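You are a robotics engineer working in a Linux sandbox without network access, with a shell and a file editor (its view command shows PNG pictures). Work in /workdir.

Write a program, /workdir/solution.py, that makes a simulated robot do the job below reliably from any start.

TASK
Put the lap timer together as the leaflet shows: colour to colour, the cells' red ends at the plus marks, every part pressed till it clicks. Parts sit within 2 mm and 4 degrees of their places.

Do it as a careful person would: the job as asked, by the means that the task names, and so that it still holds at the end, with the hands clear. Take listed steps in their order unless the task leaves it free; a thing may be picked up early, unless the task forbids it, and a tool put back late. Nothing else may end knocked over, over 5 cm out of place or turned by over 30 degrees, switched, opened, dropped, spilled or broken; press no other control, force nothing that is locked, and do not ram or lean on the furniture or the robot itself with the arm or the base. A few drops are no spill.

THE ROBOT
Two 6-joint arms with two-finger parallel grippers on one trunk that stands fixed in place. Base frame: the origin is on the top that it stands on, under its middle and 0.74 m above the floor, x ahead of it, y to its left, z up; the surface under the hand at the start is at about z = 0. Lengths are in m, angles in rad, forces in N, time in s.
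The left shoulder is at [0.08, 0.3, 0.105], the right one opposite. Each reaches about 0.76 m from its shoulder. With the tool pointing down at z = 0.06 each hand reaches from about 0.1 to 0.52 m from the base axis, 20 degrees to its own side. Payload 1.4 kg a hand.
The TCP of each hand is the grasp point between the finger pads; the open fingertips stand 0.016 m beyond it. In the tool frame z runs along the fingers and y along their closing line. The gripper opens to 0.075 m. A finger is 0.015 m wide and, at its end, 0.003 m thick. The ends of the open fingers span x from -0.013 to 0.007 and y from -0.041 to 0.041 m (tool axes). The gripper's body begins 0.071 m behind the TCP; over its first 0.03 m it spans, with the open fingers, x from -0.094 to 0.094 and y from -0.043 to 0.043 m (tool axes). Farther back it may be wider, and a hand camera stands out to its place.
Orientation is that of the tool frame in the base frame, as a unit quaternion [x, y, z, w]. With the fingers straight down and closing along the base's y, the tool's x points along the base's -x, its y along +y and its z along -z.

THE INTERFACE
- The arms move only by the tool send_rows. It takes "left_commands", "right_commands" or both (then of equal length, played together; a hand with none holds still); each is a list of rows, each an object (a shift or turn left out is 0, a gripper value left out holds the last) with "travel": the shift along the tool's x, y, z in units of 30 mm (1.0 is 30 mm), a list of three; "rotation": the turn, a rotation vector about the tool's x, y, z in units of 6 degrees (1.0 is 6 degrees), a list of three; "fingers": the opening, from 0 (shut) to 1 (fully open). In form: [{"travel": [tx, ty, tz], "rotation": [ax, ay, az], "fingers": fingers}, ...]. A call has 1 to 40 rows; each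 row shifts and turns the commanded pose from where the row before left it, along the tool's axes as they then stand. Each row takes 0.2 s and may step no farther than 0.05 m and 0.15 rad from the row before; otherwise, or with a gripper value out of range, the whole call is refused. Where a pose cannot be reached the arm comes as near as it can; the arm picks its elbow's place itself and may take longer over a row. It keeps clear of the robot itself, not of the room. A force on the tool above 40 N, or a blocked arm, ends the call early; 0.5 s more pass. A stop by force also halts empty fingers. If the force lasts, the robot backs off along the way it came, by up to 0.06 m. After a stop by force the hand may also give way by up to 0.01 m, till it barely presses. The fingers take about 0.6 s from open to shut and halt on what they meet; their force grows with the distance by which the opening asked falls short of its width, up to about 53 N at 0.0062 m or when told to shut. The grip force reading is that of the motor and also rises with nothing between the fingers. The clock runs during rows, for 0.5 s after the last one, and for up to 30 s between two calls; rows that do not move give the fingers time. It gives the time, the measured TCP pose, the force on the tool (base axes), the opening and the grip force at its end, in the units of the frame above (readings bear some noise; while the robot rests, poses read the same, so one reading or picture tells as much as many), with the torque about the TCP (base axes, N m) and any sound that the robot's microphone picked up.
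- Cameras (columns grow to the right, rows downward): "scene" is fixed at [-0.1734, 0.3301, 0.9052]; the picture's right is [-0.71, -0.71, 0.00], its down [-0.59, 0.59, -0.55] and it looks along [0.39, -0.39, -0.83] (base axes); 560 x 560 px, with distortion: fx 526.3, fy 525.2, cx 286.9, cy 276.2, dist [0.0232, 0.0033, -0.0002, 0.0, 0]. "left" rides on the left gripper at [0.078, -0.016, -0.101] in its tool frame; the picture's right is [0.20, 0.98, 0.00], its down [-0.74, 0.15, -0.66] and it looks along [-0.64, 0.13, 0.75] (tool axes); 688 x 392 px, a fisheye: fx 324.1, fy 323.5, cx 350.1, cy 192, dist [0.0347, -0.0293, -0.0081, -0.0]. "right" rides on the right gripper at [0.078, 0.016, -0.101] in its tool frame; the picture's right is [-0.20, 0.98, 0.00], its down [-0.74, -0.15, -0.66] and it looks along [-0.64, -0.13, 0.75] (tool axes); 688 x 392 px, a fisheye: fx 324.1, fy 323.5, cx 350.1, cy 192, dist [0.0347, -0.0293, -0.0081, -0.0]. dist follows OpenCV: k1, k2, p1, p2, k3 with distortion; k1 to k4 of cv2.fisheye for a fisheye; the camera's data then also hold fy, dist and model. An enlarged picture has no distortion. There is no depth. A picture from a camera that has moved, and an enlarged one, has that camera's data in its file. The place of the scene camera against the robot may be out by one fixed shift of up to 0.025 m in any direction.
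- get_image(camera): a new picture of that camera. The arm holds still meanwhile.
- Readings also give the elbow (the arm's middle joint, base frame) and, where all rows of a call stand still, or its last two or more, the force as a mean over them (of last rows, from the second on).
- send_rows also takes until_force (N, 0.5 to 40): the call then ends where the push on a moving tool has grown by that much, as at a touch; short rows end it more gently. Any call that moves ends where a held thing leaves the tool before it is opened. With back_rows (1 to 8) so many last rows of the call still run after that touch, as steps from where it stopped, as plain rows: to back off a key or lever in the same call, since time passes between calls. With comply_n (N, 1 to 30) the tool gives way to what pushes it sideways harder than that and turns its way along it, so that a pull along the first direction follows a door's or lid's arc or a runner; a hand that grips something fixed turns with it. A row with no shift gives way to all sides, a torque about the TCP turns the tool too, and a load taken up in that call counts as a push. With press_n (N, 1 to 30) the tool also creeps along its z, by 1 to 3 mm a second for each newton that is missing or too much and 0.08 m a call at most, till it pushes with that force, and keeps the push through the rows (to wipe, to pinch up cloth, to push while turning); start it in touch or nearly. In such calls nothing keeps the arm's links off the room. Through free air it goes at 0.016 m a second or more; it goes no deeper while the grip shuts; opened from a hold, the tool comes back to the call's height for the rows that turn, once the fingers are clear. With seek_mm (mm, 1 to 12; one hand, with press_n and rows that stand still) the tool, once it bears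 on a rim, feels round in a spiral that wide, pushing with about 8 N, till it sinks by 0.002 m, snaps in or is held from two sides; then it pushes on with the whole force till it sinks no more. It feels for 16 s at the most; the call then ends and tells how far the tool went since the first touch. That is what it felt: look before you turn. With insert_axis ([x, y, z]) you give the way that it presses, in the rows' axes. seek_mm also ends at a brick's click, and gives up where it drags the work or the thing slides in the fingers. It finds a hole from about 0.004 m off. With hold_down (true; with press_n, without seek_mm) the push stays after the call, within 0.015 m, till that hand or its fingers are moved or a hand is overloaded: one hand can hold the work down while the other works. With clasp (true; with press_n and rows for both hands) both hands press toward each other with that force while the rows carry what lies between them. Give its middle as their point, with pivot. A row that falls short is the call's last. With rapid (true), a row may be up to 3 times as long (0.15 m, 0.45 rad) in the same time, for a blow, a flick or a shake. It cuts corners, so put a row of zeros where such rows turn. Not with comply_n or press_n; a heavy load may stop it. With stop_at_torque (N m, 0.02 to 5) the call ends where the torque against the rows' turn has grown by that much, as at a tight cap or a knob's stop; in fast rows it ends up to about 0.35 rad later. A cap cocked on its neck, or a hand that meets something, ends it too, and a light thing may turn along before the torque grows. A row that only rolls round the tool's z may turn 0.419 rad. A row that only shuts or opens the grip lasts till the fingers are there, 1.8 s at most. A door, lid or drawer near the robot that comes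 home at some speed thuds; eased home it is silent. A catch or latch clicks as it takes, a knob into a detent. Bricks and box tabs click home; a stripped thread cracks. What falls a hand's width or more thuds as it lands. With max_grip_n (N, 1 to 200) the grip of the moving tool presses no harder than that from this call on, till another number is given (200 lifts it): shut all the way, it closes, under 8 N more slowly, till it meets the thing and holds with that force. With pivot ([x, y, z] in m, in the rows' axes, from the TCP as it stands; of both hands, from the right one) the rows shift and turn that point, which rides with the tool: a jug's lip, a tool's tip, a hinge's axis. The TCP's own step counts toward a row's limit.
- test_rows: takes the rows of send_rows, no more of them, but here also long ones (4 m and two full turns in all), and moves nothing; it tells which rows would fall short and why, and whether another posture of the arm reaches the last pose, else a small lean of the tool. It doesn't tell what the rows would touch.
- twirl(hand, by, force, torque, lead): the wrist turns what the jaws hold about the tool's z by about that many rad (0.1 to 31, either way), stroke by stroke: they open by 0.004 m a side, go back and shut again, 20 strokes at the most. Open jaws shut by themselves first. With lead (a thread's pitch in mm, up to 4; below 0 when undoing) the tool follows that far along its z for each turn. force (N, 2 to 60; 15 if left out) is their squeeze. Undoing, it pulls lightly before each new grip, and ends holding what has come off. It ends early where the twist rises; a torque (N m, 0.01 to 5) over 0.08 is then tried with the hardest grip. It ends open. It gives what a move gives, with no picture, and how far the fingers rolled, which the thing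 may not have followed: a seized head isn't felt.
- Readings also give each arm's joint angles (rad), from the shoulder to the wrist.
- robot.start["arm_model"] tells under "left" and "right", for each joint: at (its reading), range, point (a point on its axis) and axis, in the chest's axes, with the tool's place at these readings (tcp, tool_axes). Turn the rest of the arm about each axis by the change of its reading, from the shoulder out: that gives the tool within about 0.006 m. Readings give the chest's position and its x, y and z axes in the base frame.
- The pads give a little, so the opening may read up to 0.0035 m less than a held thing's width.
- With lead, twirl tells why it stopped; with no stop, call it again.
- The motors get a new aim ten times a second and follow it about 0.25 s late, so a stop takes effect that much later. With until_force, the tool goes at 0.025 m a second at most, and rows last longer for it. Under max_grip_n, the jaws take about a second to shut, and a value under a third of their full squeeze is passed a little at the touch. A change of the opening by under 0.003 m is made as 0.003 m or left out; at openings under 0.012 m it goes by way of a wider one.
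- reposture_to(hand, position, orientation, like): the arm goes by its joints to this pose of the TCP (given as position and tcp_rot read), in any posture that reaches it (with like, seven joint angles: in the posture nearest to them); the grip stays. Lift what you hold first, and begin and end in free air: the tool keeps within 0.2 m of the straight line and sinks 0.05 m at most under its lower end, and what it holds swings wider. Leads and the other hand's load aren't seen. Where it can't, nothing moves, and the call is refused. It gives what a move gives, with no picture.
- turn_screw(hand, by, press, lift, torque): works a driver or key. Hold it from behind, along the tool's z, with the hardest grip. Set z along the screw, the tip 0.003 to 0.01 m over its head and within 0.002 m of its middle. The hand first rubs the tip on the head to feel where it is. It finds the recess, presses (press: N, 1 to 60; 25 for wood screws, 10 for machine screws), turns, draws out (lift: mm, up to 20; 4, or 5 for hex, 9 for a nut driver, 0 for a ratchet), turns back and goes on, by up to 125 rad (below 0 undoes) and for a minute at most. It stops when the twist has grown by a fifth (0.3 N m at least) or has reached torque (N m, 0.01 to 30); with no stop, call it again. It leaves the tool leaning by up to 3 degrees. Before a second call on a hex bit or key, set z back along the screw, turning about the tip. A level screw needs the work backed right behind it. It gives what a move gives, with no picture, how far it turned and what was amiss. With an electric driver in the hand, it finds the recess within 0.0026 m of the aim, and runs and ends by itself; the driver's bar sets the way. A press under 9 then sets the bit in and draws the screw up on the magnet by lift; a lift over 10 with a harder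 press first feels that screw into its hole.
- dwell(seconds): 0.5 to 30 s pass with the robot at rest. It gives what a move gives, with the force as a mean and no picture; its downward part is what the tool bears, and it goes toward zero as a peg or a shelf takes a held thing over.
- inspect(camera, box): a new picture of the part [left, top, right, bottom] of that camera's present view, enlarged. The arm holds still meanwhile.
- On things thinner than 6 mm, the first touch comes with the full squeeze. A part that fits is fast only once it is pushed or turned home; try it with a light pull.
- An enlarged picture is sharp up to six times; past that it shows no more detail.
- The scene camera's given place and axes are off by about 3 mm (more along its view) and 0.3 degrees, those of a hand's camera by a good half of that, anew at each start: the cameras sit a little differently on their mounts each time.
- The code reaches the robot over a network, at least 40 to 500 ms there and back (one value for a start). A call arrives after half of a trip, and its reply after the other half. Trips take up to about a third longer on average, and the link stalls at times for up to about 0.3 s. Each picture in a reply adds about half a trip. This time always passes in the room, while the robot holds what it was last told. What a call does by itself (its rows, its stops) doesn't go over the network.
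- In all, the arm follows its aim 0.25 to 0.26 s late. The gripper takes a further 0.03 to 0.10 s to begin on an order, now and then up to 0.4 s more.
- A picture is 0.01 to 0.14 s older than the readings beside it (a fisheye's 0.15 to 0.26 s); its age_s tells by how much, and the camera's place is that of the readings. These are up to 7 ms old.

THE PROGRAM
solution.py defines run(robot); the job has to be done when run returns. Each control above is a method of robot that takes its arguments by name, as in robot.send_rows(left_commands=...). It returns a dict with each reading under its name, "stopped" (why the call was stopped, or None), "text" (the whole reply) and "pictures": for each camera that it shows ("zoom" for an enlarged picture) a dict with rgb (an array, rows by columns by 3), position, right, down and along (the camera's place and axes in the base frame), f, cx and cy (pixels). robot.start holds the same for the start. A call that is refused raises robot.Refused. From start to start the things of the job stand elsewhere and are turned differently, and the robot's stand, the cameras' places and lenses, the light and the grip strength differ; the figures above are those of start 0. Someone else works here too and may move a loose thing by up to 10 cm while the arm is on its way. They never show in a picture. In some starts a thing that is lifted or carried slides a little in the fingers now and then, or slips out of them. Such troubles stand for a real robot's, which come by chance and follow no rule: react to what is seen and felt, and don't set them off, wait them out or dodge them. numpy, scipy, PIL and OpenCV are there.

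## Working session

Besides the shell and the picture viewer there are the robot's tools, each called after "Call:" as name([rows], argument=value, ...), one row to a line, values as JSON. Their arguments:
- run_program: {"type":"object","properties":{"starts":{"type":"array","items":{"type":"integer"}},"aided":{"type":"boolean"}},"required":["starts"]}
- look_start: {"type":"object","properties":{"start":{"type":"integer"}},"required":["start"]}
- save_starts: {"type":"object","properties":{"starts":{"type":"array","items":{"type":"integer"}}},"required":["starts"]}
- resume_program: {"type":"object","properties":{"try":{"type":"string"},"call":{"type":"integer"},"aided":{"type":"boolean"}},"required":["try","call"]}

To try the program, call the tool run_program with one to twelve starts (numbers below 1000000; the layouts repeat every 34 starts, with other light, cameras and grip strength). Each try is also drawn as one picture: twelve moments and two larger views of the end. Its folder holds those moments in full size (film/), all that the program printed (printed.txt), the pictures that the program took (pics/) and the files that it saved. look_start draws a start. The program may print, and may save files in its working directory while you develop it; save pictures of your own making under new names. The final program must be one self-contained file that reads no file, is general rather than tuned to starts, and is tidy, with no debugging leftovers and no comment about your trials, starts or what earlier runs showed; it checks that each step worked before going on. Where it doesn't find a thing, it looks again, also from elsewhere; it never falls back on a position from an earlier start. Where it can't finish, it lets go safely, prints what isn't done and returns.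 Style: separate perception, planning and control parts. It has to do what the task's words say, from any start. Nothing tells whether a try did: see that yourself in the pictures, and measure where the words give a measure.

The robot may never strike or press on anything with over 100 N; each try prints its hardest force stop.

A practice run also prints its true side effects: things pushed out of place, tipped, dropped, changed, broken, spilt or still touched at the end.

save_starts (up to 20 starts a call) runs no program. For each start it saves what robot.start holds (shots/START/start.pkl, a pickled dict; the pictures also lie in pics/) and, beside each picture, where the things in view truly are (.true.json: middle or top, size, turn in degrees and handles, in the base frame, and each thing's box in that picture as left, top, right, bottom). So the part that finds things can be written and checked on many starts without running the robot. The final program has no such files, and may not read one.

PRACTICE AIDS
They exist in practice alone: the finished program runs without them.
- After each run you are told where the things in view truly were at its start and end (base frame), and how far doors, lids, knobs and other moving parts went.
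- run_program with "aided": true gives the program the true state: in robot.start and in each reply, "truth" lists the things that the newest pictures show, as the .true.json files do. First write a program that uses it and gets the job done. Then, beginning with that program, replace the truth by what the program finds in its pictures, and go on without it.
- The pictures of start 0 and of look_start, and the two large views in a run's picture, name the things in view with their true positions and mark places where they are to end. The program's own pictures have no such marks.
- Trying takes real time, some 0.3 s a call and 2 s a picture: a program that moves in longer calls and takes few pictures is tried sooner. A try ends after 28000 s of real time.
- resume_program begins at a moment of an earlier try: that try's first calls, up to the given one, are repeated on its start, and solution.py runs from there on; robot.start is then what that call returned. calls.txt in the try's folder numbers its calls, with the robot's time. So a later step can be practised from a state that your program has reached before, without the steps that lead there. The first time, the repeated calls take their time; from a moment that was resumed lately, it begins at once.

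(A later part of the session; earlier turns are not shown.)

```bash
cd /workdir && cat src/i_routes.py src/k_control.py
```

```text
# ======================================================================================
# Planning: which arm and grip take a part to its seat, and where it is set down on the way
# ======================================================================================

HOVER = 0.05


def turnings(kind, pose):
    """The poses, all alike to look at, in which a part's grips are worth trying."""
    if not kind.round:
        return pose[None]
    return pose @ spins(2, evenly(24) if abs(pose[2, 2]) > 0.9 else [heading(pose[2, :2])])


def hold_costs(space, tools, widths):
    """What it costs to take or leave a thing with these tool poses, and how wide the fingers may open there."""
    costs, openings = np.full(len(tools), np.inf), widths + 0.005
    chosen = np.flatnonzero((tools[:, 2, 2] < -0.3) & (np.abs(tools[:, 2, 1]) < 0.35))
    chosen = chosen[space.build.slack(space.build.joints(raised(tools[chosen], HOVER))) > 0.04]
    for width in np.unique(widths[chosen]):
        for batch in np.array_split(chosen[widths[chosen] == width], 1 + len(chosen) // 3000):
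            price = np.full(len(batch), np.inf)
            for play, margin, toll in ((0.005, 0, 2.0), (0.008, 0, 1.4), (0.005, 4, 0.7), (0.014, 4, 0)):
                clear = space.terrain.gap(carry(tools[batch], finger_probes(width, width + play)), margin) > -0.5 * MM
                price[clear], openings[batch[clear]] = toll, width + play
            batch, price = batch[np.isfinite(price)], price[np.isfinite(price)]
            costs[batch] = price + space.stance_costs(tools[batch], width + 0.014) + 2 * (1 + tools[batch, 2, 2])
    return costs, openings


def free_spots(terrain, bench, radius, near, count=14):
    """Open places of the table within reach, well apart, the first of them close to a point."""
    spots = Bench.SPOTS
    free = bench.on_table(spots, 0.08) & (terrain.height(spots, 8) < MM)
    room = np.minimum(0.01 * cv2.distanceTransform(free.astype(np.uint8), cv2.DIST_L2, 5), radius + 0.05)
    reach = np.array([np.linalg.norm(spots - foot_of(side), axis=-1) for side in MIRROR])
    merit = np.where((room > min(radius, 0.06) + 0.015) & ((reach > 0.15) & (reach < 0.55)).any(0),
                     room + 0.01 * (reach < 0.48).all(0) - 0.15 * np.linalg.norm(spots - near, axis=-1), -np.inf)
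    chosen = []
    while len(chosen) < count and np.isfinite(merit.max()):
        chosen.append(spots.reshape(-1, 3)[merit.argmax()])
        merit[np.linalg.norm(spots - chosen[-1], axis=-1) < 0.04 + 0.005 * len(chosen)] = -np.inf
    return np.reshape(chosen, (-1, 3))


class Move:
    """An arm, the pose of its tool, the pose of the part there, and the fingers' width and opening."""

    def __init__(self, side, tool, pose, width, opening, cost):
        self.side, self.tool, self.pose, self.width, self.opening, self.cost = side, tool, pose, width, opening, cost

    def resembles(self, other):
        change = difference(self.tool, other.tool)
        return self.side == other.side and length(change[:3]) < 0.02 and length(change[3:]) < 0.3


def end_first(tool, cell):
    """Poses of the tool that dip one end of a cell into its holder and draw it up to the wall there,
    so that the other end clears its own wall. Both poses given are those at the seat."""
    along = cell[:3, 2] * (1 if cell[:3, 2] @ tool[:3, 2] >= 0 else -1)
    steps = (-3, 23, 6), (-3, 19, 6), (-3, 16, 6), (-3, 14, 6), (1.5, 14, 6), (2, 13, 6), (2, 9, 6), (0.5, 6, 0)
    return [shift((ahead * along + height * Z) * MM) @ spin_about(cell[:3, 3], tilt * DEG * np.cross(Z, along)) @ tool
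            for ahead, height, tilt in steps]


class Route:
    """The costs of all ways to bring one part to its seat, for each arm and grip that may hold it.

    Without a seat, the goal is just to put the part out of the way. The more trouble the part has given,
    the more chance has a say in the choice, so that what failed isn't simply tried again."""

    REGRIP = 2.5

    def __init__(self, spaces, bench, part, seat):
        self.spaces, self.bench, self.kind, self.seat = spaces, bench, part.kind, seat
        self.origin, self.whim = part.pose[:3, 3], min(0.5 * part.troubles, 2.5)
        self.random = np.random.default_rng(part.troubles)
        self.poses = np.array([grip.pose for grip in self.kind.grips])
        self.widths = np.array([grip.width for grip in self.kind.grips])
        self.to_go = np.full((len(spaces), len(self.poses)), np.inf)
        if seat is not None:
            seating = np.array([grip.seats for grip in self.kind.grips])
            self.to_go[:, seating] = self.seat_costs(self.poses[seating], self.widths[seating])[0].min(1)
        self.places = self.stop_costs = self.stop_openings = self.detours = self.worth = None
        self.depth = 0

    def costs(self, poses, grips, widths):
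        """Costs and openings for each arm, pose of the part and grip, and the tool's poses."""
        tools = poses[:, None] @ grips
        found = [hold_costs(space, tools.reshape(-1, 4, 4), np.tile(widths, len(poses))) for space in self.spaces]
        return (*np.reshape(np.swapaxes(found, 0, 1), (2, len(found), len(poses), len(grips))), tools)

    def seat_costs(self, grips, widths):
        """As costs, at the seat; there the camera should look down on the work."""
        costs, openings, tools = self.costs(turnings(self.kind, self.seat), grips, widths)
        return costs + 6 * np.clip(-tools[..., 2, 0] - 0.2, 0, 1), openings, tools

    def survey_places(self):
        kind, terrain = self.kind, self.spaces[0].terrain
        spots = free_spots(terrain, self.bench, kind.shape.radius, self.origin)
        if self.seat is None:
            spots = spots[np.linalg.norm(spots - self.origin, axis=1) > 0.1]
        places = np.reshape([flat_pose(x, y, angle) @ rest for x, y, _ in spots for angle in evenly(12)
                             for rest in kind.rests[:kind.placings]], (-1, 4, 4))
        self.places = places[terrain.height(carry(places, shape_probes(kind.shape)), 20).max(1, initial=0) < MM]
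        self.stop_costs, self.stop_openings, _ = self.costs(self.places, self.poses, self.widths)
        spots = self.places[:, :3, 3]
        self.detours = (4 * np.linalg.norm(spots - self.origin, axis=1) + 0.5 * terrain.fall_risk(spots[:, None])
                        + 2 * np.linalg.norm(spots - self.bench.base[:3, 3], axis=1) - 0.8
                        + self.whim * self.random.random(len(spots)))

    def tipping(self, grip):
        """The toll for letting a part go that is held with this grip, with the tool posed as for each known grip."""
        change = inverse(self.poses) @ grip
        angles = Rotation.from_matrix(change[:, :3, :3]).magnitude() / DEG
        alike = np.linalg.norm(carry(change, PINCH) - PINCH, axis=1) < 0.009
        return np.where(alike & (angles < max(self.kind.topple, 8) + 4), (angles / 22) ** 2, np.inf)

    def leave_costs(self, arm, grip):
        """For each place and each way to pose the tool there: the cost of leaving the part, and of all after."""
        return self.stop_costs[arm] + self.tipping(grip) + self.worth[:, None]

    def deepen(self):
        """Allow for setting the part down once more."""
        if self.places is None:
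            self.survey_places()
        onward = 0 if self.seat is None else (self.stop_costs + self.to_go[:, None]).min((0, 2))
        self.worth = self.REGRIP + self.detours + onward
        leaving = (self.stop_costs + self.worth[:, None]).min(1, initial=np.inf)
        tolls = np.array([self.tipping(grip) for grip in self.poses])
        self.to_go = np.minimum(self.to_go, (leaving[:, None] + tolls).min(2))
        self.depth += 1

    def choices(self, pose):
        """How many ways there are to take the part from a pose."""
        return np.isfinite(self.costs(turnings(self.kind, pose), self.poses, self.widths)[0]).sum()

    def takings(self, pose, begun=None):
        """Ways to take the part from a pose, the best first; those like a move already begun are preferred."""
        poses = turnings(self.kind, pose)
        costs, openings, tools = self.costs(poses, self.poses, self.widths)
        while np.isfinite(costs).any() and self.depth < 3 and (
                (costs + self.to_go[:, None]).min() > self.REGRIP * (self.depth + 1) + 1):
            self.deepen()
        costs += self.to_go[:, None] + self.whim * np.random.default_rng(int(10 * self.whim)).random(costs.shape)
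        if begun:
            changes = np.linalg.norm(tools - begun.tool, axis=(2, 3))
            costs += [1.5 * (np.minimum(changes, 1) if space.side == begun.side else 1 + 0 * changes)
                      for space in self.spaces]
        return [Move(self.spaces[a].side, tools[p, g], poses[p], self.widths[g], openings[a, p, g], costs[a, p, g])
                for a, p, g in cheapest(costs)]

    def seatings(self, side, grip, width):
        """Ways to seat the part while it is held like this, the best first."""
        known = [g.pose for g in self.kind.grips if g.seats and g.width == width]
        if self.seat is None or not any(np.isfinite(self.tipping(grip)[(self.poses == g).all((1, 2))]).any()
                                        for g in known):
            return []
        costs, openings, tools = self.seat_costs(grip[None], np.array([width]))
        arm = list(MIRROR).index(side)
        return [Move(side, tools[p, 0], tools[p, 0] @ inverse(grip), width, openings[arm, p, 0], costs[arm, p, 0])
                for p, _ in cheapest(costs[arm])]

    def leavings(self, side, grip, width):
        """Ways to set the part down on the table while it is held like this, the best first."""
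        arm = list(MIRROR).index(side)
        while self.depth == 0 or (self.depth < 3 and not np.isfinite(self.leave_costs(arm, grip)).any()):
            self.deepen()
        costs, moves = self.leave_costs(arm, grip), []
        for p, g in cheapest(costs):
            tool = self.places[p] @ self.poses[g]
            tool = raised(tool, -carry(tool @ inverse(grip), self.kind.shape.points)[:, 2].min())
            moves.append(Move(side, tool, self.places[p], width, self.stop_openings[arm, p, g], costs[p, g]))
        return moves


def cheapest(costs, count=40):
    """The indices of the least finite costs."""
    order = np.argsort(costs, axis=None)[:count]
    return [np.unravel_index(i, costs.shape) for i in order if np.isfinite(costs.flat[i])]


# ======================================================================================
# Control
# ======================================================================================

class Trouble(Exception):
    """A step did not go as planned."""


class NoWay(Trouble):
    """No way was found for a move, so it was not begun."""


class Link:
    """The robot's controls, with its latest readings and the number of clicks heard so far."""

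    def __init__(self, robot):
        self.robot, self.readings, self.clicks = robot, robot.start, 0

    def call(self, control, **arguments):
        try:
            reply = getattr(self.robot, control)(**arguments)
        except self.robot.Refused as refusal:
            raise Trouble(f"{control} was refused: {refusal}") from refusal
        if "left_position" in reply:
            self.readings = reply
        self.clicks += sum(line.startswith("heard") and ("snap" in line or "click" in line) for line in reply["text"].splitlines())
        return reply


class Arm:
    """One arm. Tool poses and joint angles are the true ones; `aim` is the commanded pose, as it would read."""

    ROW_SHIFT, ROW_TURN = 0.04, 0.125

    def __init__(self, link, rig, side):
        self.link, self.rig, self.side = link, rig, side
        self.aim, self.opening = self.reading(), FULL_OPENING

    @property
    def build(self):
        return self.rig.builds[self.side]

    def reading(self):
        return tool_reading(self.link.readings, self.side)

    def tool(self):
        return self.build.true_pose(self.reading())

    def joints(self):
        return self.build.joints(self.tool())

    def width(self):
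        return self.link.readings[f"{self.side}_gripper_width"]

    def force(self):
        readings = self.link.readings
        return np.array(readings.get(f"{self.side}_mean force", readings[f"{self.side}_ft_force"]))

    def commands(self, aims, opening=None):
        poses = np.concatenate([[self.aim], aims])
        fingers = {} if opening is None else {"fingers": float(np.clip(opening / FULL_OPENING, 0, 1))}
        return {f"{self.side}_commands": [{"travel": (step[:3, 3] / 0.03).tolist(),
                                           "rotation": (turn_vector(step) / (6 * DEG)).tolist(), **fingers}
                                          for step in inverse(poses[:-1]) @ poses[1:]]}

    def play(self, aims, opening=None, **options):
        """Command these poses, one a row. Tells why the arm stopped short of the last, or None."""
        if not np.isfinite(aims).all():
            raise Trouble("a pose is out of reach")
        for batch in np.array_split(aims, 1 + (len(aims) - 1) // 40):
            reply = self.link.call("send_rows", **self.commands(batch, opening), **options)
            self.opening = self.opening if opening is None else opening
            self.aim = self.reading() if reply["stopped"] else batch[-1]
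            if reply["stopped"]:
                return reply["stopped"]
        return None

    def paced(self, joints, speed):
        """Row by row poses along a list of postures, starting and ending gently."""
        poses = self.build.tool(joints)
        shifts = np.linalg.norm(np.diff(poses[:, :3, 3], axis=0), axis=1)
        turns = Rotation.from_matrix((inverse(poses[:-1]) @ poses[1:])[:, :3, :3]).magnitude()
        effort = np.r_[0, np.cumsum(np.maximum(shifts / self.ROW_SHIFT, turns / self.ROW_TURN) + 1e-9)] / speed
        rows = np.arange(int(effort[-1]) + 4)
        steps = np.minimum(1, np.minimum(rows + 1, rows[::-1] + 0.6) / 3)
        marks = np.r_[np.cumsum(steps) / steps.sum(), 1] * effort[-1]
        return self.build.reading(self.build.tool(np.column_stack([np.interp(marks, effort, q) for q in joints.T])))

    def relax(self):
        """Take the present pose as the commanded one, unless the two are far apart."""
        if length(difference(self.aim, self.reading())[:3]) < 4 * MM:
            self.aim = self.reading()

    def can_follow(self, joints):
        self.relax()
        sample = joints[np.unique(np.linspace(0, len(joints) - 1, 40).round().astype(int))]
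        reply = self.link.call("test_rows", **self.commands(self.build.reading(self.build.tool(sample))))
        return "fall short" not in reply["text"]

    def follow(self, joints, opening=None, speed=1.0):
        self.relax()
        stopped = self.play(self.paced(joints, speed), opening)
        if stopped:
            raise Trouble(f"the {self.side} arm was stopped: {stopped}")

    def line_to(self, goal):
        start = self.build.true_pose(self.aim)
        return self.build.joints(np.array([between(start, goal, share) for share in np.linspace(0, 1, 12)]))

    def slide(self, goal, opening=None, speed=0.5):
        """Go straight to a pose."""
        stopped = self.play(self.paced(self.line_to(goal), speed), opening)
        if stopped:
            raise Trouble(f"the {self.side} arm was stopped: {stopped}")

    def close_in(self, poses):
        """Go through these near poses one by one, each time allowing for how the arm trails."""
        for pose in poses:
            trail = difference(self.aim, self.reading())
            if length(trail[:3]) > 0.015 or length(trail[3:]) > 0.1:
                raise Trouble(f"the {self.side} arm does not follow")
            aim = nudged(self.build.reading(pose), trail)
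            if not np.isfinite(aim).all():
                raise Trouble("a pose is out of reach")
            step = difference(aim, self.aim)
            rows = 2 + int(max(length(step[:3]) / 0.008, length(step[3:]) / 0.04))
            stopped = self.play(np.array([between(self.aim, aim, share) for share in np.linspace(0, 1, rows + 1)[1:]]))
            if stopped:
                raise Trouble(f"the {self.side} arm was stopped: {stopped}")

    def sink(self, depth, force):
        """Go straight down by this much, or until the push has grown by the force; True if it has."""
        tool = self.build.true_pose(self.aim)
        aims = self.build.reading(over(tool, -spaced(0, depth, 4 * MM)[1:]))
        return self.play(aims, until_force=force) is not None

    def feel_for_hole(self):
        """Bearing on a rim, feel round for the way down."""
        self.play([self.aim] * 2, press_n=12, seek_mm=4, insert_axis=(-self.tool()[2, :3]).tolist())
        self.aim = self.reading()

    def fingers(self, opening, **options):
        self.play([self.aim], opening, **options)
```

```bash
cd /workdir && cat src/m_worker.py src/n_survey.py src/g_bench.py
```

```text
# ======================================================================================
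# Moving about and looking
# ======================================================================================

def lens_box(picture, local):
    """The box in a camera's own picture that holds points given in the camera's axes."""
    radius = np.maximum(np.hypot(local[:, 0], local[:, 1]), 1e-9)
    angle = np.minimum(np.arctan2(radius, local[:, 2]), 1.2)
    reach = picture["f"] * (angle if picture["model"] == "fisheye" else np.tan(angle))
    pixels = local[:, :2] * (reach / radius)[:, None] + (picture["cx"], picture["cy"])
    size = np.array(picture["rgb"].shape[1::-1])
    middle = np.clip((pixels.min(0) + pixels.max(0)) / 2, 20, size - 20)
    half = np.maximum(np.ptp(pixels, axis=0) / 2, size[0] / 12)
    return np.r_[np.maximum(middle - half, 0), np.minimum(middle + half, size)].astype(int).tolist()


class Load:
    """A part in a hand: its pose in the tool's axes, and the width by which it is held."""

    def __init__(self, part, in_hand, width):
        self.part, self.in_hand, self.width = part, in_hand, width
        self.sure, self.tries = True, 0  # whether it was made out at the last look; how often it was to be seated


class Worker:
    """Both arms and all cameras. One arm works at a time, while the other rests."""

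    def __init__(self, robot, bench):
        self.link, self.rig, self.bench = Link(robot), Rig(robot.start), bench
        self.arms = {side: Arm(self.link, self.rig, side) for side in MIRROR}
        self.lenses = robot.start["pictures"]
        self.tints = {name: [] for name in self.lenses}
        self.loads = dict.fromkeys(MIRROR)

    def space(self, side, terrain=None):
        """The room that an arm has while the other one rests."""
        other = self.arms["left" if side == "right" else "right"]
        terrain = terrain or Terrain(self.bench.things() + STANDS, self.bench.table)
        bars = [(start, end, radius + 0.015) for start, end, radius in arm_bars(other.build, RESTING)]
        return Space(self.arms[side].build, terrain, POST + bars)

    def load_probes(self, side):
        load = self.loads[side]
        return load and carry(load.in_hand, shape_probes(load.part.kind.shape))

    def rest(self, sides=MIRROR):
        for side in sides:
            if np.abs(self.arms[side].joints() - RESTING).max() > 0.15:
                self.travel(side, RESTING)

    def go(self, side, joints, opening=None):
        """Bring an arm to a posture by a free way."""
        self.rest(set(MIRROR) - {side})
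        self.travel(side, joints, opening)

    def travel(self, side, joints, opening=None):
        arm, load = self.arms[side], self.loads[side]
        width = load.width if load else round(max(arm.opening, opening or 0), 3)
        for path in itertools.islice(self.space(side).paths(arm.joints(), joints, width, self.load_probes(side)), 6):
            if arm.can_follow(path):
                return arm.follow(path, opening, 0.7 if load else 1.0)
        raise NoWay(f"no free way for the {side} arm")

    def view(self, name, middle, radius):
        """An enlarged picture of a ball of this radius."""
        lens = self.lenses[name]
        camera = (self.rig.camera(name, camera_pose(lens)) if name == "scene"
                  else self.arms[name].tool() @ self.rig.mounts[name])
        centre = carry(inverse(camera), middle)
        ring = spins(2, evenly(8))[:, :3, 0] @ frame_from(centre, X + 0.1 * Y).T
        picture = self.link.call("inspect", camera=name, box=lens_box(lens, centre + radius * ring))["pictures"]["zoom"]
        return View(picture, self.rig.camera(name, camera_pose(picture)), self.tints[name], self.own_parts(name))

    def own_parts(self, name):
        """The robot's parts, as they stand in a camera's way."""
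        bars, things = list(POST), list(STANDS)
        for side, arm in self.arms.items():
            bars += arm_bars(arm.build, arm.joints())[:2 if side == name else None]
            if side == name:
                load = self.loads[side]
                things.append((gripper_shape(load.width if load else round(arm.width(), 3)), arm.tool()))
        return things + [bar(*entry) for entry in bars]

    def vantages(self, side, target, distance):
        space = self.space(side)
        screens = [bar(*entry) for entry in zip(*space.bars)] + list(self.bench.fixtures.items())
        return space.viewpoints(self.rig.mounts[side], target, distance, screens)

    def face(self, target, distance, sides=MIRROR, shun=()):
        """Bring a hand's camera over a point, if may be along another line of sight than those to shun."""
        options = []
        for side in sides:
            joints, sights, costs = self.vantages(side, target, distance)
            costs = costs + 0.15 * np.abs(joints - self.arms[side].joints()).sum(1)
            for sight in shun:
                costs += 3 * np.exp((sights @ sight - 1) / 0.1)
            options += [(costs[i], side, joints[i]) for i in np.argsort(costs)[:40:8]]
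        for _, side, joints in sorted(options, key=lambda option: option[0]):
            try:
                self.go(side, joints, None if self.loads[side] else FULL_OPENING)
                return side
            except NoWay:
                continue
        raise NoWay("no camera can be brought there")

    def sight_base(self, name):
        """Look at the base and learn from it where the camera truly is; False if it isn't made out."""
        base, fresh = self.bench.base, self.rig.sighted(name) < 2
        view = self.view(name, base[:3, 3], 0.17 if fresh else 0.14)
        guesses = slide_onto(view, BASE, base, (0.15 if fresh else 0.05) * view.f)
        fit = max((Fit([view], BASE, guess, stiffness(30, 8), reach=24, count=700) for guess in guesses),
                  key=lambda fit: fit.quality)
        if fit.quality < 0.55 or fit.count < 150:
            return False
        self.rig.learn(name, view, fit)
        self.bench.base = self.rig.base
        return True

    def calibrate(self, side):
        """Look at the base from postures that differ as much as may be."""
        taken = []
        while self.rig.sighted(side) < 6:
            joints, _, costs = self.vantages(side, self.bench.base[:3, 3], 0.27 if len(taken) < 2 else 0.2)
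            if len(taken) > 14 or not len(joints):
                raise Trouble(f"the {side} camera can't make out the base")
            if taken:
                distances = np.linalg.norm((joints[:, None] - taken) * [2, 1.5, 1.5, 1, 1, 0.7], axis=2)
                costs = costs - 1.5 * np.minimum(distances.min(1), 1.6)
            taken.append(joints[np.argmin(costs)])
            try:
                self.go(side, taken[-1], FULL_OPENING)
            except NoWay:
                continue
            self.sight_base(side)


class Survey:
    """Finds the things on the table, and keeps the bench's record of them up to date."""

    MIDDLE = np.array([0.3, 0, 0])

    def __init__(self, worker):
        self.worker, self.bench = worker, worker.bench
        self.grounds = [PEG_BLOCK, CELL_REST]

    def begin(self):
        worker, bench, ridges = self.worker, self.bench, RidgeMap()
        worker.rest()
        name = self.find_base()
        for side in sorted(MIRROR, key=lambda side: side != name):
            worker.calibrate(side)
        self.find_leaflet()
        for count, view in enumerate(self.sweep(), 1):
            bench.measure_table(view)
            ridges.add(view, bench.things(PEG_BLOCK, CELL_REST))
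            if not bench.missing() and count >= 6 or count >= 24:
                poses = {shape: ridges.find(shape) for shape in (PEG_BLOCK, CELL_REST)}
                bench.fixtures.update({shape: pose for shape, pose in poses.items() if pose is not None})
                if count >= 16 or all(pose is not None for pose in poses.values()):
                    break
        self.grounds = GROUNDS
        for part in bench.parts:
            if part.pose is not None:
                self.note(part, part.pose, part.pose[:3, 3] + Z)

    def overviews(self, point, radius, sides=MIRROR):
        """Wide pictures of the surroundings of a point, by the hands' cameras from several sides."""
        sights = []
        for side in [*sides] * 3:
            try:
                self.worker.face(point, 0.38, [side], sights)
            except NoWay:
                continue
            view = self.worker.view(side, point, radius)
            sights.append(unit(point - view.eye))
            yield side, view

    def find_base(self):
        first = [("scene", self.worker.view("scene", self.MIDDLE, 0.36))]
        for name, view in itertools.chain(first, self.overviews(self.MIDDLE, 0.36)):
            fit = find_marked(view, BASE, [])
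            if fit:
                self.bench.base = flat_pose(*fit.pose[:2, 3], heading(fit.pose[:3, 0]))
                return name
        raise Trouble("the timer's base is nowhere to be seen")

    def find_leaflet(self):
        views = []
        for _, view in self.overviews(self.MIDDLE + 0.12 * X, 0.75):
            views.append(view)
            pose = find_leaflet(views, self.bench.things()) if len(views) > 1 else None
            if pose is not None:
                self.bench.fixtures[LEAFLET] = pose
                break
        for view in views:
            self.bench.measure_table(view)

    def sweep(self):
        """Look the table over with the hands' cameras, the most doubtful places first; yields each view."""
        tried, sights = [], []
        while len(tried) < 40:
            point = self.bench.most_doubtful(tried)
            shun = [sight for sight, other in zip(sights, tried) if length(other - point) < 0.1]
            tried.append(point)
            sights.append(0 * Z)
            try:
                view = self.worker.view(self.worker.face(point, 0.3, shun=shun), point, 0.18)
            except NoWay:
                continue
            sights[-1] = unit(point - view.eye)
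            self.take_in(view)
            yield view

    def search(self, part):
        if not any(part.pose is not None for _ in self.sweep()):
            raise Trouble(f"the {part.kind.name} is nowhere to be seen")

    def take_in(self, view, *known):
        """Bring the record of the loose parts, but for those named, up to date with a view."""
        bench = self.bench
        bench.note_seen(view)
        for part in bench.parts:
            if part.state == "loose" and part.pose is not None and part not in known:
                self.check(view, part)
        for part in bench.missing():
            fit = part.kind is LID and find_marked(view, LID.shape, bench.things(), (0, 0.015, 0.03))
            if fit:
                part.pose = fit.pose
        sightings, riddles = find_parts(view, [part.kind for part in bench.missing()], bench.things(), self.grounds,
                                        lambda point: bench.on_table(point, -0.02))
        for sighting in sightings:
            part = next((part for part in bench.missing() if part.kind is sighting.kind), None)
            if part:
                self.note(part, sighting.pose, view.eye)
        for point in riddles:
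            bench.suspect(point, 0.03, 5)

    def note(self, part, pose, eye):
        part.pose = settled(part.kind.shape, pose, eye, self.bench.things(part))

    def check(self, view, part):
        """Fit a part anew if the view shows its place, and give it up as missing if it is plainly not there."""
        others = self.bench.things(part)
        if agreement(view, part.kind.shape, part.pose, others)[2] > 0.6:
            sighting = Sighting(view, part.kind, part.pose, others)
            if sighting.good:
                self.note(part, sighting.pose, view.eye)
            elif sighting.share > 0.85 and sighting.fill < 0.45:
                self.lose(part)

    def lose(self, part):
        self.bench.suspect(part.pose[:3, 3], 0.1, 5)
        self.bench.suspect(part.pose[:3, 3], 0.3, 0.5)
        part.pose, part.state = None, "loose"

    def examine(self, side, part):
        """A close look at a part that isn't held, and at its surroundings; False if it isn't there."""
        shape, others = part.kind.shape, self.bench.things(part)
        middle = carry(part.pose, shape.middle)
        view = self.worker.view(side, middle, shape.radius + 0.04)
        sightings = [Sighting(view, part.kind, guess, others)
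                     for guess in slide_onto(view, shape, part.pose, 0.012 * view.scale(middle), others, 1)]
        if part.kind is not LID:
            sightings += recognise(view, [part.kind], view.project(middle), others)
        best = best_of(sightings)
        print("   examine", part.kind.name, [round(s.merit) for s in sightings], "q%.2f f%.2f" % (max(s.fit.quality for s in sightings), max(s.fill for s in sightings)), best and (difference(best.pose, part.pose) / np.repeat([MM, DEG], 3)).round(1))
        if best:
            self.note(part, best.pose, view.eye)
            self.take_in(view, part)
        else:
            self.lose(part)
            self.take_in(self.worker.view(side, middle, 0.17))
        return best is not None

    def sight_timer(self, view, in_front=()):
        """The timer's pose in a view, or None if it isn't made out."""
        bench = self.bench
        shape, offset = bench.timer_face()
        others = [thing for thing in bench.things(BASE) if thing[0] is not shape] + list(in_front)
        fit = Fit([view], shape, bench.base @ offset, stiffness((8, 8, 4), (1, 1, 3)), 24, others=others, count=1200)
        print("   timer", round(fit.quality, 2), fit.count, (difference(fit.pose, bench.base @ offset) / np.repeat([MM, DEG], 3)).round(1), fit.count and (np.sqrt(np.diag(fit.covariance)) / np.repeat([MM, DEG], 3)).round(2))
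        return fit.pose @ inverse(offset) if fit.quality > 0.4 and fit.count > 60 else None

    def find_timer(self, side):
        """Look for the timer from farther off, and note it if it has been moved."""
        bench = self.bench
        shape, offset = bench.timer_face()
        riders = [(part.kind.shape, inverse(offset) @ part.seat) for part in bench.mounted() if part.kind.shape is not shape]
        for _, view in self.overviews(bench.base[:3, 3], 0.22, [side]):
            fit = find_marked(view, shape, bench.things(BASE, *bench.mounted()), [offset[2, 3]], riders)
            if fit:
                change = difference(fit.pose @ inverse(offset), bench.base)
                if length(change[:2]) > 0.005 or abs(change[5]) > 2 * DEG:
                    bench.move_timer(fit.pose @ inverse(offset))
                return


# ======================================================================================
# What is known of the work table
# ======================================================================================

class Bench:
    """The table's corners, what has been seen of it, and the poses of the base, the parts and the other things."""

    SPOTS = np.stack(np.meshgrid(np.arange(-0.3, 1, 0.01), np.arange(-1, 1, 0.01), 0, indexing="ij"), -1)[:, :, 0]

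    def __init__(self):
        self.steps = leaflet_steps()
        self.parts = [part for step in self.steps for part in step]
        self.table = np.array([[-0.05, -0.42], [0.49, 0.42]])  # at first just the room that the hands start in
        self.wood = np.zeros(self.SPOTS.shape[:2], bool)
        self.doubt = np.ones(self.SPOTS.shape[:2], np.float32)  # how likely a missing part is to lie there
        self.base = None
        self.fixtures = {}

    def things(self, *left_out):
        """Shapes and poses of all that stands on the table, but for the parts or shapes named."""
        things = [(part.kind.shape, part.pose) for part in self.parts
                  if part.pose is not None and part.state != "held" and part not in left_out]
        return things + [(shape, pose) for shape, pose in [(BASE, self.base), *self.fixtures.items()]
                         if pose is not None and shape not in left_out]

    def mounted(self):
        return [part for part in self.parts if part.state in ("placed", "seated")]

    def timer_face(self):
        """The shape by which the timer is known, the lid once that is on and else the base, and its pose in the timer."""
        return next(((LID.shape, part.seat) for part in self.mounted() if part.kind is LID), (BASE, np.eye(4)))

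    def move_timer(self, pose):
        self.base = flat_pose(*pose[:2, 3], heading(pose[:3, 0]))
        for part in self.mounted():
            part.pose = self.base @ part.seat

    def on_table(self, points, margin=0.0):
        return np.all((points[..., :2] > self.table[0] + margin) & (points[..., :2] < self.table[1] - margin), -1)

    def measure_table(self, view):
        """Widen the table to the wood that a view shows."""
        self.wood |= view.sample((view.mask("wood") > 0.5) & ~view.cover(view.blockers), view.project(self.SPOTS))
        solid = cv2.morphologyEx(self.wood.astype(np.uint8), cv2.MORPH_OPEN, np.ones((5, 5)))
        count, labels, boxes, _ = cv2.connectedComponentsWithStats(cv2.dilate(solid, np.ones((3, 3))))
        if count > 1:
            spots = self.SPOTS[(labels == 1 + boxes[1:, 4].argmax()) & (solid > 0), :2]
            for axis in (0, 1):
                lines, counts = np.unique(spots[:, axis], return_counts=True)
                ends = lines[counts >= min(12, counts.max())][[0, -1]] + (0.01, -0.01)
                self.table[:, axis] = np.sort([*self.table[:, axis], *ends])[[0, -1]]

    def note_seen(self, view):
        """Lower the doubt where a view shows the table sharply, and well away from whatever is in its way."""
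        clear = ~view.cover(view.blockers + [entry for entry in self.fixtures.items() if entry[0] is LEAFLET],
                            0.03 * view.f)
        pixels = view.project(self.SPOTS)
        self.doubt[view.sample(clear, pixels) & view.shows(pixels, 30) & (view.scale(self.SPOTS) > 1 / MM)] *= 0.15

    def suspect(self, point, radius, weight):
        self.doubt += weight * np.exp(-np.sum((self.SPOTS - point)[..., :2] ** 2, -1) / radius ** 2)

    def most_doubtful(self, tried):
        """The point of the table within reach around which a missing part is most likely to lie."""
        reach = np.min([np.linalg.norm(self.SPOTS - foot_of(side), axis=-1) for side in MIRROR], axis=0)
        doubt = self.doubt * (self.on_table(self.SPOTS, 0.02) & (reach < 0.62))
        doubt *= Terrain(self.things() + STANDS, self.table).height(self.SPOTS, 0) < 0.045
        gain = cv2.GaussianBlur(doubt, (0, 0), 6) * np.sqrt(doubt)
        for point in tried:
            gain *= 1 - 0.8 * np.exp(-np.sum((self.SPOTS - point) ** 2, -1) / 0.07 ** 2)
        return self.SPOTS.reshape(-1, 3)[gain.argmax()]

    def missing(self):
        return [part for part in self.parts if part.pose is None]
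```

```bash
cd /workdir && cat src/p_handling.py src/z_job.py
```

```text
# ======================================================================================
# Handling the parts
# ======================================================================================

class Blocked(Trouble):
    """No grip can take a part where it lies."""


class Handler:
    """Takes parts, sets them down, and seats them."""

    TOUCH, PRESSES = 6, (10, 16, 24, 33)  # N
    LEAD = 0.012  # how far over its entry a part is lined up

    def __init__(self, worker, survey):
        self.worker, self.survey, self.bench = worker, survey, worker.bench
        self.clicks = 0  # how many had been heard when the last part was brought to its seat

    def spaces(self, *left_out, added=()):
        terrain = Terrain([*self.bench.things(*left_out), *STANDS, *added], self.bench.table)
        return [self.worker.space(side, terrain) for side in MIRROR]

    def route(self, part, aside=False, *left_out):
        return Route(self.spaces(part, *left_out), self.bench, part, None if aside else self.bench.base @ part.seat)

    def ease(self, part, rivals):
        """How many ways there will be to take a part once its rivals are seated; infinite if there is none now."""
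        if part.pose is None:
            return -1
        seated = [(rival.kind.shape, self.bench.base @ rival.seat) for rival in rivals if rival is not part]
        now, later = (Route(self.spaces(part, added=added), self.bench, part, None).choices(part.pose)
                      for added in ([], seated))
        return later if now else np.inf

    def approach(self, moves, height, opening=None):
        """Bring the hand over the first of these moves that it can get to."""
        worker, spaces, failed = self.worker, dict(zip(MIRROR, self.spaces())), []
        for move in moves:
            hover = spaces[move.side].clear_above(move.tool, height, move.width if opening is None else opening,
                                                  worker.load_probes(move.side))
            if hover is not None and len(failed) < 8 and not any(move.resembles(other) for other in failed):
                try:
                    worker.go(move.side, worker.arms[move.side].build.joints(hover), opening)
                    return move
                except NoWay:
                    failed.append(move)
        raise NoWay("the hand can't be brought there")

    def withdraw(self, side, height=HOVER):
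        arm = self.worker.arms[side]
        arm.aim = arm.reading()
        arm.slide(raised(arm.tool(), height), speed=0.3)

    def recover(self):
        """After a trouble: note what has left the fingers, and get the hands up and clear."""
        for side, arm in self.worker.arms.items():
            load = self.worker.loads[side]
            if load:
                arm.aim = arm.reading()
                arm.play([arm.aim] * 3)
            if load and arm.width() < load.width - 0.006:
                load.part.pose, self.worker.loads[side] = arm.tool() @ load.in_hand, None
                self.survey.lose(load.part)
            if not self.worker.space(side).is_clear(arm.tool(), round(arm.width(), 3), self.worker.load_probes(side)):
                self.withdraw(side, 0.03)

    def clear_round(self, part):
        """Move one of a part's neighbours out of the way, if may be one that alone keeps the fingers from it."""
        def distance(other):
            return length(carry(other.pose, other.kind.shape.middle) - part.pose[:3, 3]) - other.kind.shape.radius

        near = [other for other in self.bench.parts if other is not part and other.state == "loose"
                and other.pose is not None and distance(other) < 0.08]
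        for other in sorted(near, key=lambda o: (not self.route(part, False, o).takings(part.pose), distance(o))):
            try:
                return self.deliver(self.take(other, aside=True), aside=True)
            except Blocked:
                continue
        raise Trouble(f"nothing round the {part.kind.name} can be moved")

    def take(self, part, aside=False):
        """Grip a loose part, lift it and see how it sits in the fingers; tells which hand has it."""
        part.takings += 1
        if part.takings % 6 == 0:
            raise Trouble(f"the {part.kind.name} has been taken up again and again")
        move = self.hover_over(part, aside)
        arm = self.worker.arms[move.side]
        print("   take", part.kind.name, move.side, "cost %.1f" % move.cost, "tool", move.tool[:3, 3], move.tool[2, :3], "w", round(move.width, 4), round(move.opening, 4))
        arm.slide(raised(move.tool, HOVER), move.opening)
        arm.close_in(over(move.tool, (0.04, 0.032, 0.026)))
        touched = arm.sink(0.026, self.TOUCH + 2)
        short = arm.tool()[2, 3] - move.tool[2, 3]
        sank = (difference(arm.tool(), move.tool) / np.repeat([MM, DEG], 3)).round(1)
        if short < 0.006:
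            arm.fingers(0)
        print("   sank", touched, sank, "width", arm.width())
        if short >= 0.006 or not -0.005 < arm.width() - move.width < 0.003:
            arm.fingers(move.opening)
            self.withdraw(move.side)
            raise Trouble(f"the fingers did not get round the {part.kind.name}")
        in_hand = inverse(arm.tool()) @ move.pose
        in_hand[1, 3] -= carry(in_hand @ inverse(move.pose) @ move.tool, PINCH)[1]
        self.worker.loads[move.side], part.state = Load(part, in_hand, move.width), "held"
        self.withdraw(move.side, 0.035)
        self.look_in_hand(move.side)
        return move.side

    def hover_over(self, part, aside):
        """Get a hand over a loose part, and a fresh look at it; the move that takes it from there."""
        move = side = None
        for _ in range(6):
            moves = self.route(part, aside).takings(part.pose, move)
            if moves and move and moves[0].resembles(move):
                return moves[0]
            if moves:
                move = self.approach(moves, HOVER, FULL_OPENING)
                side = move.side
            elif side is None:
                side = self.worker.face(part.pose[:3, 3], 0.1 + part.kind.shape.radius * 1.5)
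            else:
                raise Blocked(f"no grip can take the {part.kind.name} where it lies")
            if not self.survey.examine(side, part):
                break
        raise Trouble(f"the {part.kind.name} is not where it was seen")

    def look_in_hand(self, side):
        """Find anew how the part sits in the fingers."""
        arm, load = self.worker.arms[side], self.worker.loads[side]
        kind, tool = load.part.kind, arm.tool()
        pose, pinch = tool @ load.in_hand, carry(tool, PINCH)
        view = self.worker.view(side, carry(pose, kind.shape.middle), kind.shape.radius + 0.015)

        def sight(angle, slip):
            guess = spin_about(pinch, angle * DEG * tool[:3, 1]) @ shift(tool[:3, :3] @ slip) @ pose
            belief = stiffness((3, 2, 3), (1.5, 10, 1.5), tool[:3, :3], pinch - guess[:3, 3])
            return Sighting(view, kind, guess, [], belief, 0.004)

        best = max((sight(angle, 0 * X) for angle in (0, -12, 12)), key=lambda sighting: sighting.merit)
        if best.fit.quality < 0.55 or best.fill < 0.7:
            slips = itertools.product((0, -15, 15, -35, 35, -60, 60), 0.007 * np.array([0 * X, X, -X, Z, 2 * Z]))
            best = max(best, *(sight(*slip) for slip in slips), key=lambda sighting: sighting.merit)
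        print("   in hand", round(best.merit), "q%.2f f%.2f" % (best.fit.quality, best.fill), (difference(inverse(tool) @ best.pose, load.in_hand) / np.repeat([MM, DEG], 3)).round(1))
        load.sure = best.fit.quality > 0.45 and best.fill > 0.55
        if load.sure:
            load.in_hand = inverse(tool) @ best.pose

    def deliver(self, side, aside=False):
        """Seat the held part if its grip allows that, else set it down for a better one."""
        load = self.worker.loads[side]
        route, grip = self.route(load.part, aside), inverse(load.in_hand)
        seatings = route.seatings(side, grip, load.width) if load.sure and load.tries < 3 else []
        load.tries += 1
        try:
            timer = self.peek(seatings[0]) if seatings and load.part.kind is LID else None
            move = self.approach(seatings, load.part.kind.entry + self.LEAD)
        except NoWay:
            return self.set_down(self.approach(route.leavings(side, grip, load.width), 0.025))
        return self.seat(move, timer)

    def set_down(self, move):
        arm, load = self.worker.arms[move.side], self.worker.loads[move.side]
        print("   set down", move.side, "cost %.1f" % move.cost, "tool", move.tool[:3, 3], move.tool[2, :3], "up", move.pose[2, :3])
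        lowest = carry(arm.tool() @ load.in_hand, load.part.kind.shape.points)[:, 2].min()
        arm.sink(lowest + 0.008, self.TOUCH)
        self.let_go(move.side, move.opening, move.pose, "loose")

    def put_down_here(self, side):
        arm, load = self.worker.arms[side], self.worker.loads[side]
        arm.sink(arm.tool()[2, 3], self.TOUCH)
        self.let_go(side, load.width + 0.01, arm.tool() @ load.in_hand, "loose")

    def let_go(self, side, opening, pose, state):
        arm, part = self.worker.arms[side], self.worker.loads[side].part
        arm.fingers(opening)
        self.worker.loads[side], part.pose, part.state = None, pose, state
        self.withdraw(side)

    def sight_timer(self, side, point, radius):
        """The timer's pose as a hand's camera sees it round a point."""
        load = self.worker.loads[side]
        held = [(load.part.kind.shape, self.worker.arms[side].tool() @ load.in_hand)] if load else []
        timer = self.survey.sight_timer(self.worker.view(side, point, radius), held)
        if timer is None:
            self.survey.find_timer(side)
            raise Trouble("the timer can't be made out where it stood")
        return timer

    def peek(self, move):
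        """With the lid held to one side, look at the base that it will hide; the timer's pose."""
        across = self.bench.base[:3, 1] * np.sign(self.bench.base[:3, 1] @ move.tool[:3, 1]) * MIRROR[move.side]
        self.approach([Move(move.side, shift(offset * across) @ move.tool, move.pose, move.width, move.opening, 0)
                       for offset in (-0.1, 0.12, -0.075)], 0.06)
        return self.sight_timer(move.side, self.bench.base[:3, 3], 0.13)

    def line_up(self, side, timer):
        """Bring the held part right over its seat; the tool's pose at which it will be seated."""
        arm, load = self.worker.arms[side], self.worker.loads[side]
        part, height = load.part, load.part.kind.entry + self.LEAD
        self.look_in_hand(side)
        if not load.sure:
            raise Trouble(f"the {part.kind.name} can't be made out in the fingers")
        for _ in range(5):
            held = arm.tool() @ load.in_hand
            seat = (self.sight_timer(side, (self.bench.base @ part.seat)[:3, 3], 0.08) if timer is None else timer) @ part.seat
            if part.kind.round:
                seat = seat @ spins(2, heading((seat[:3, :3].T @ held[:3, :3])[:, 0]))
            goal, error = seat @ inverse(load.in_hand), difference(held, raised(seat, height))
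            print("   off by", (error / np.repeat([MM, DEG], 3)).round(1))
            beside = length(error[:2]) > 0.003 or length(error[3:]) > 3 * DEG
            if not beside and error[2] < 0.01:
                return goal
            arm.close_in(over(goal, [height + (max(error[2], 0) if beside else 0)]))
        raise Trouble(f"the {part.kind.name} can't be lined up with its seat")

    def seat(self, move, timer):
        side = move.side
        arm, part = self.worker.arms[side], self.worker.loads[side].part
        print("   seat", part.kind.name, side, "cost %.1f" % move.cost, "tool", move.tool[:3, 3], move.tool[2, :3], "w", round(move.width, 4), round(move.opening, 4))
        goal, self.clicks = self.line_up(side, timer), self.worker.link.clicks
        try:
            self.insert(side, goal)
        except Trouble:
            if not self.clicked():
                raise
        self.push_home(arm, goal)
        part.presses = 0
        self.let_go(side, move.opening, self.bench.base @ part.seat, "seated" if self.clicked() else "placed")

    def insert(self, side, goal):
        """Lower the held part till it is well into its seat."""
        arm, load = self.worker.arms[side], self.worker.loads[side]
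        kind = load.part.kind

        def height():
            return 0 if self.clicked() else arm.tool()[2, 3] - goal[2, 3]

        if kind is CELL:
            arm.close_in(end_first(goal, goal @ load.in_hand))
        else:
            arm.close_in(over(goal, kind.entry + np.array([0.009, 0.006, 0.004, 0.002])))
        print("   above", (difference(arm.tool(), goal) / np.repeat([MM, DEG], 3)).round(1))
        arm.sink(height() + 0.006, self.TOUCH)
        print("   touch", (difference(arm.tool(), goal) / np.repeat([MM, DEG], 3)).round(1), self.clicked())
        if height() > 0.003:
            self.worker.view(side, carry(goal @ load.in_hand, kind.shape.middle), kind.shape.radius + 0.02)
        if height() > 0.003 and kind is not CELL:
            arm.feel_for_hole()
            print("   seek", (difference(arm.tool(), goal) / np.repeat([MM, DEG], 3)).round(1), self.clicked())
        if height() > max(kind.entry - 0.004, 0.004):
            raise Trouble(f"the {kind.name} did not go into its seat")

    def clicked(self):
        return self.worker.link.clicks > self.clicks

    def push_home(self, arm, goal):
        for force in self.PRESSES:
            if not self.clicked():
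                arm.sink(0.04, force)
                print("   press", force, (difference(arm.tool(), goal) / np.repeat([MM, DEG], 3)).round(1), self.clicked())

    def press(self, part):
        """Press a part that has not clicked with the shut fingertips, if it sits right on its seat."""
        point, seat = carry(part.pose, part.kind.button), part.pose
        side = self.worker.face(point, 0.1 + part.kind.shape.radius * 1.5)
        if not self.survey.examine(side, part):
            raise Trouble(f"the {part.kind.name} is not on its seat")
        error, part.presses = difference(part.pose, seat), part.presses + 1
        skew = angle_between(part.pose[:3, 2], seat[:3, 2]) if part.kind.round else length(error[3:])
        if length(error[:2]) > 0.005 or skew > (4 if part.kind is LID else 9) * DEG or part.presses > 2:
            part.state = "loose"
            raise Trouble(f"the {part.kind.name} sits askew")
        part.pose = seat
        tools = shift(point + 2 * MM * Z) @ spin(np.pi * X) @ spins(2, evenly(24)) @ shift(-FINGERTIP)
        costs = np.array([hold_costs(space, tools, np.zeros(len(tools)))[0] for space in self.spaces()])
        move = self.approach([Move(list(MIRROR)[a], tools[t], seat, 0, 0, costs[a, t]) for a, t in cheapest(costs)],
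                             0.03, 0.0)
        arm = self.worker.arms[move.side]
        goal = self.sight_timer(move.side, point, 0.08) @ inverse(self.bench.base) @ move.tool
        arm.close_in(over(goal, (0.022, 0.018, 0.015)))
        self.push_home(arm, goal)
        self.withdraw(move.side)
        if not self.clicked():
            raise Trouble(f"the {part.kind.name} does not click")
        part.state = "seated"


# ======================================================================================
# The job
# ======================================================================================

class Job:
    PATIENCE = 12  # troubles with one part

    def __init__(self, robot):
        self.bench = Bench()
        self.worker = Worker(robot, self.bench)
        self.survey = Survey(self.worker)
        self.handler = Handler(self.worker, self.survey)

    def assemble(self):
        for step in self.bench.steps:
            while waiting := [part for part in step if part.state != "seated"]:
                self.fit(min(waiting, key=lambda part: (
                    part.state == "loose", part.troubles // 4, self.handler.ease(part, waiting))))

    def fit(self, part):
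        """Work on a part till it is seated, or lies loose after some troubles."""
        limit = part.troubles + 4
        while part.state != "seated" and (part.troubles < limit or part.state != "loose"):
            try:
                self.advance(part)
            except Trouble as trouble:
                print("Trouble:", trouble)
                part.troubles += 1
                with contextlib.suppress(Trouble):
                    self.handler.recover()
                if part.troubles >= self.PATIENCE:
                    raise

    def advance(self, part):
        """Do the next thing toward seating a part."""
        for side, load in self.worker.loads.items():
            if load:
                return self.handler.deliver(side, aside=load.part is not part)
        if part.state == "placed":
            return self.handler.press(part)
        if part.pose is None:
            return self.survey.search(part)
        try:
            return self.handler.take(part)
        except Blocked:
            return self.handler.clear_round(part)

    def leave(self):
        """Put down what is held, and take the hands well away."""
        for side, load in self.worker.loads.items():
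            with contextlib.suppress(Trouble):
                if load:
                    self.handler.deliver(side, aside=True)
            with contextlib.suppress(Trouble):
                if self.worker.loads[side]:
                    self.handler.put_down_here(side)
                self.worker.rest([side])


def run(robot):
    job = Job(robot)
    try:
        job.survey.begin()
        job.assemble()
    except Trouble as trouble:
        print(f"Stopped because {trouble}.")
    job.leave()
    undone = [part.kind.name for part in job.bench.parts if part.state != "seated"]
    print(f"Not done: {', '.join(undone)}." if undone else "Done: every part has clicked home.")
```

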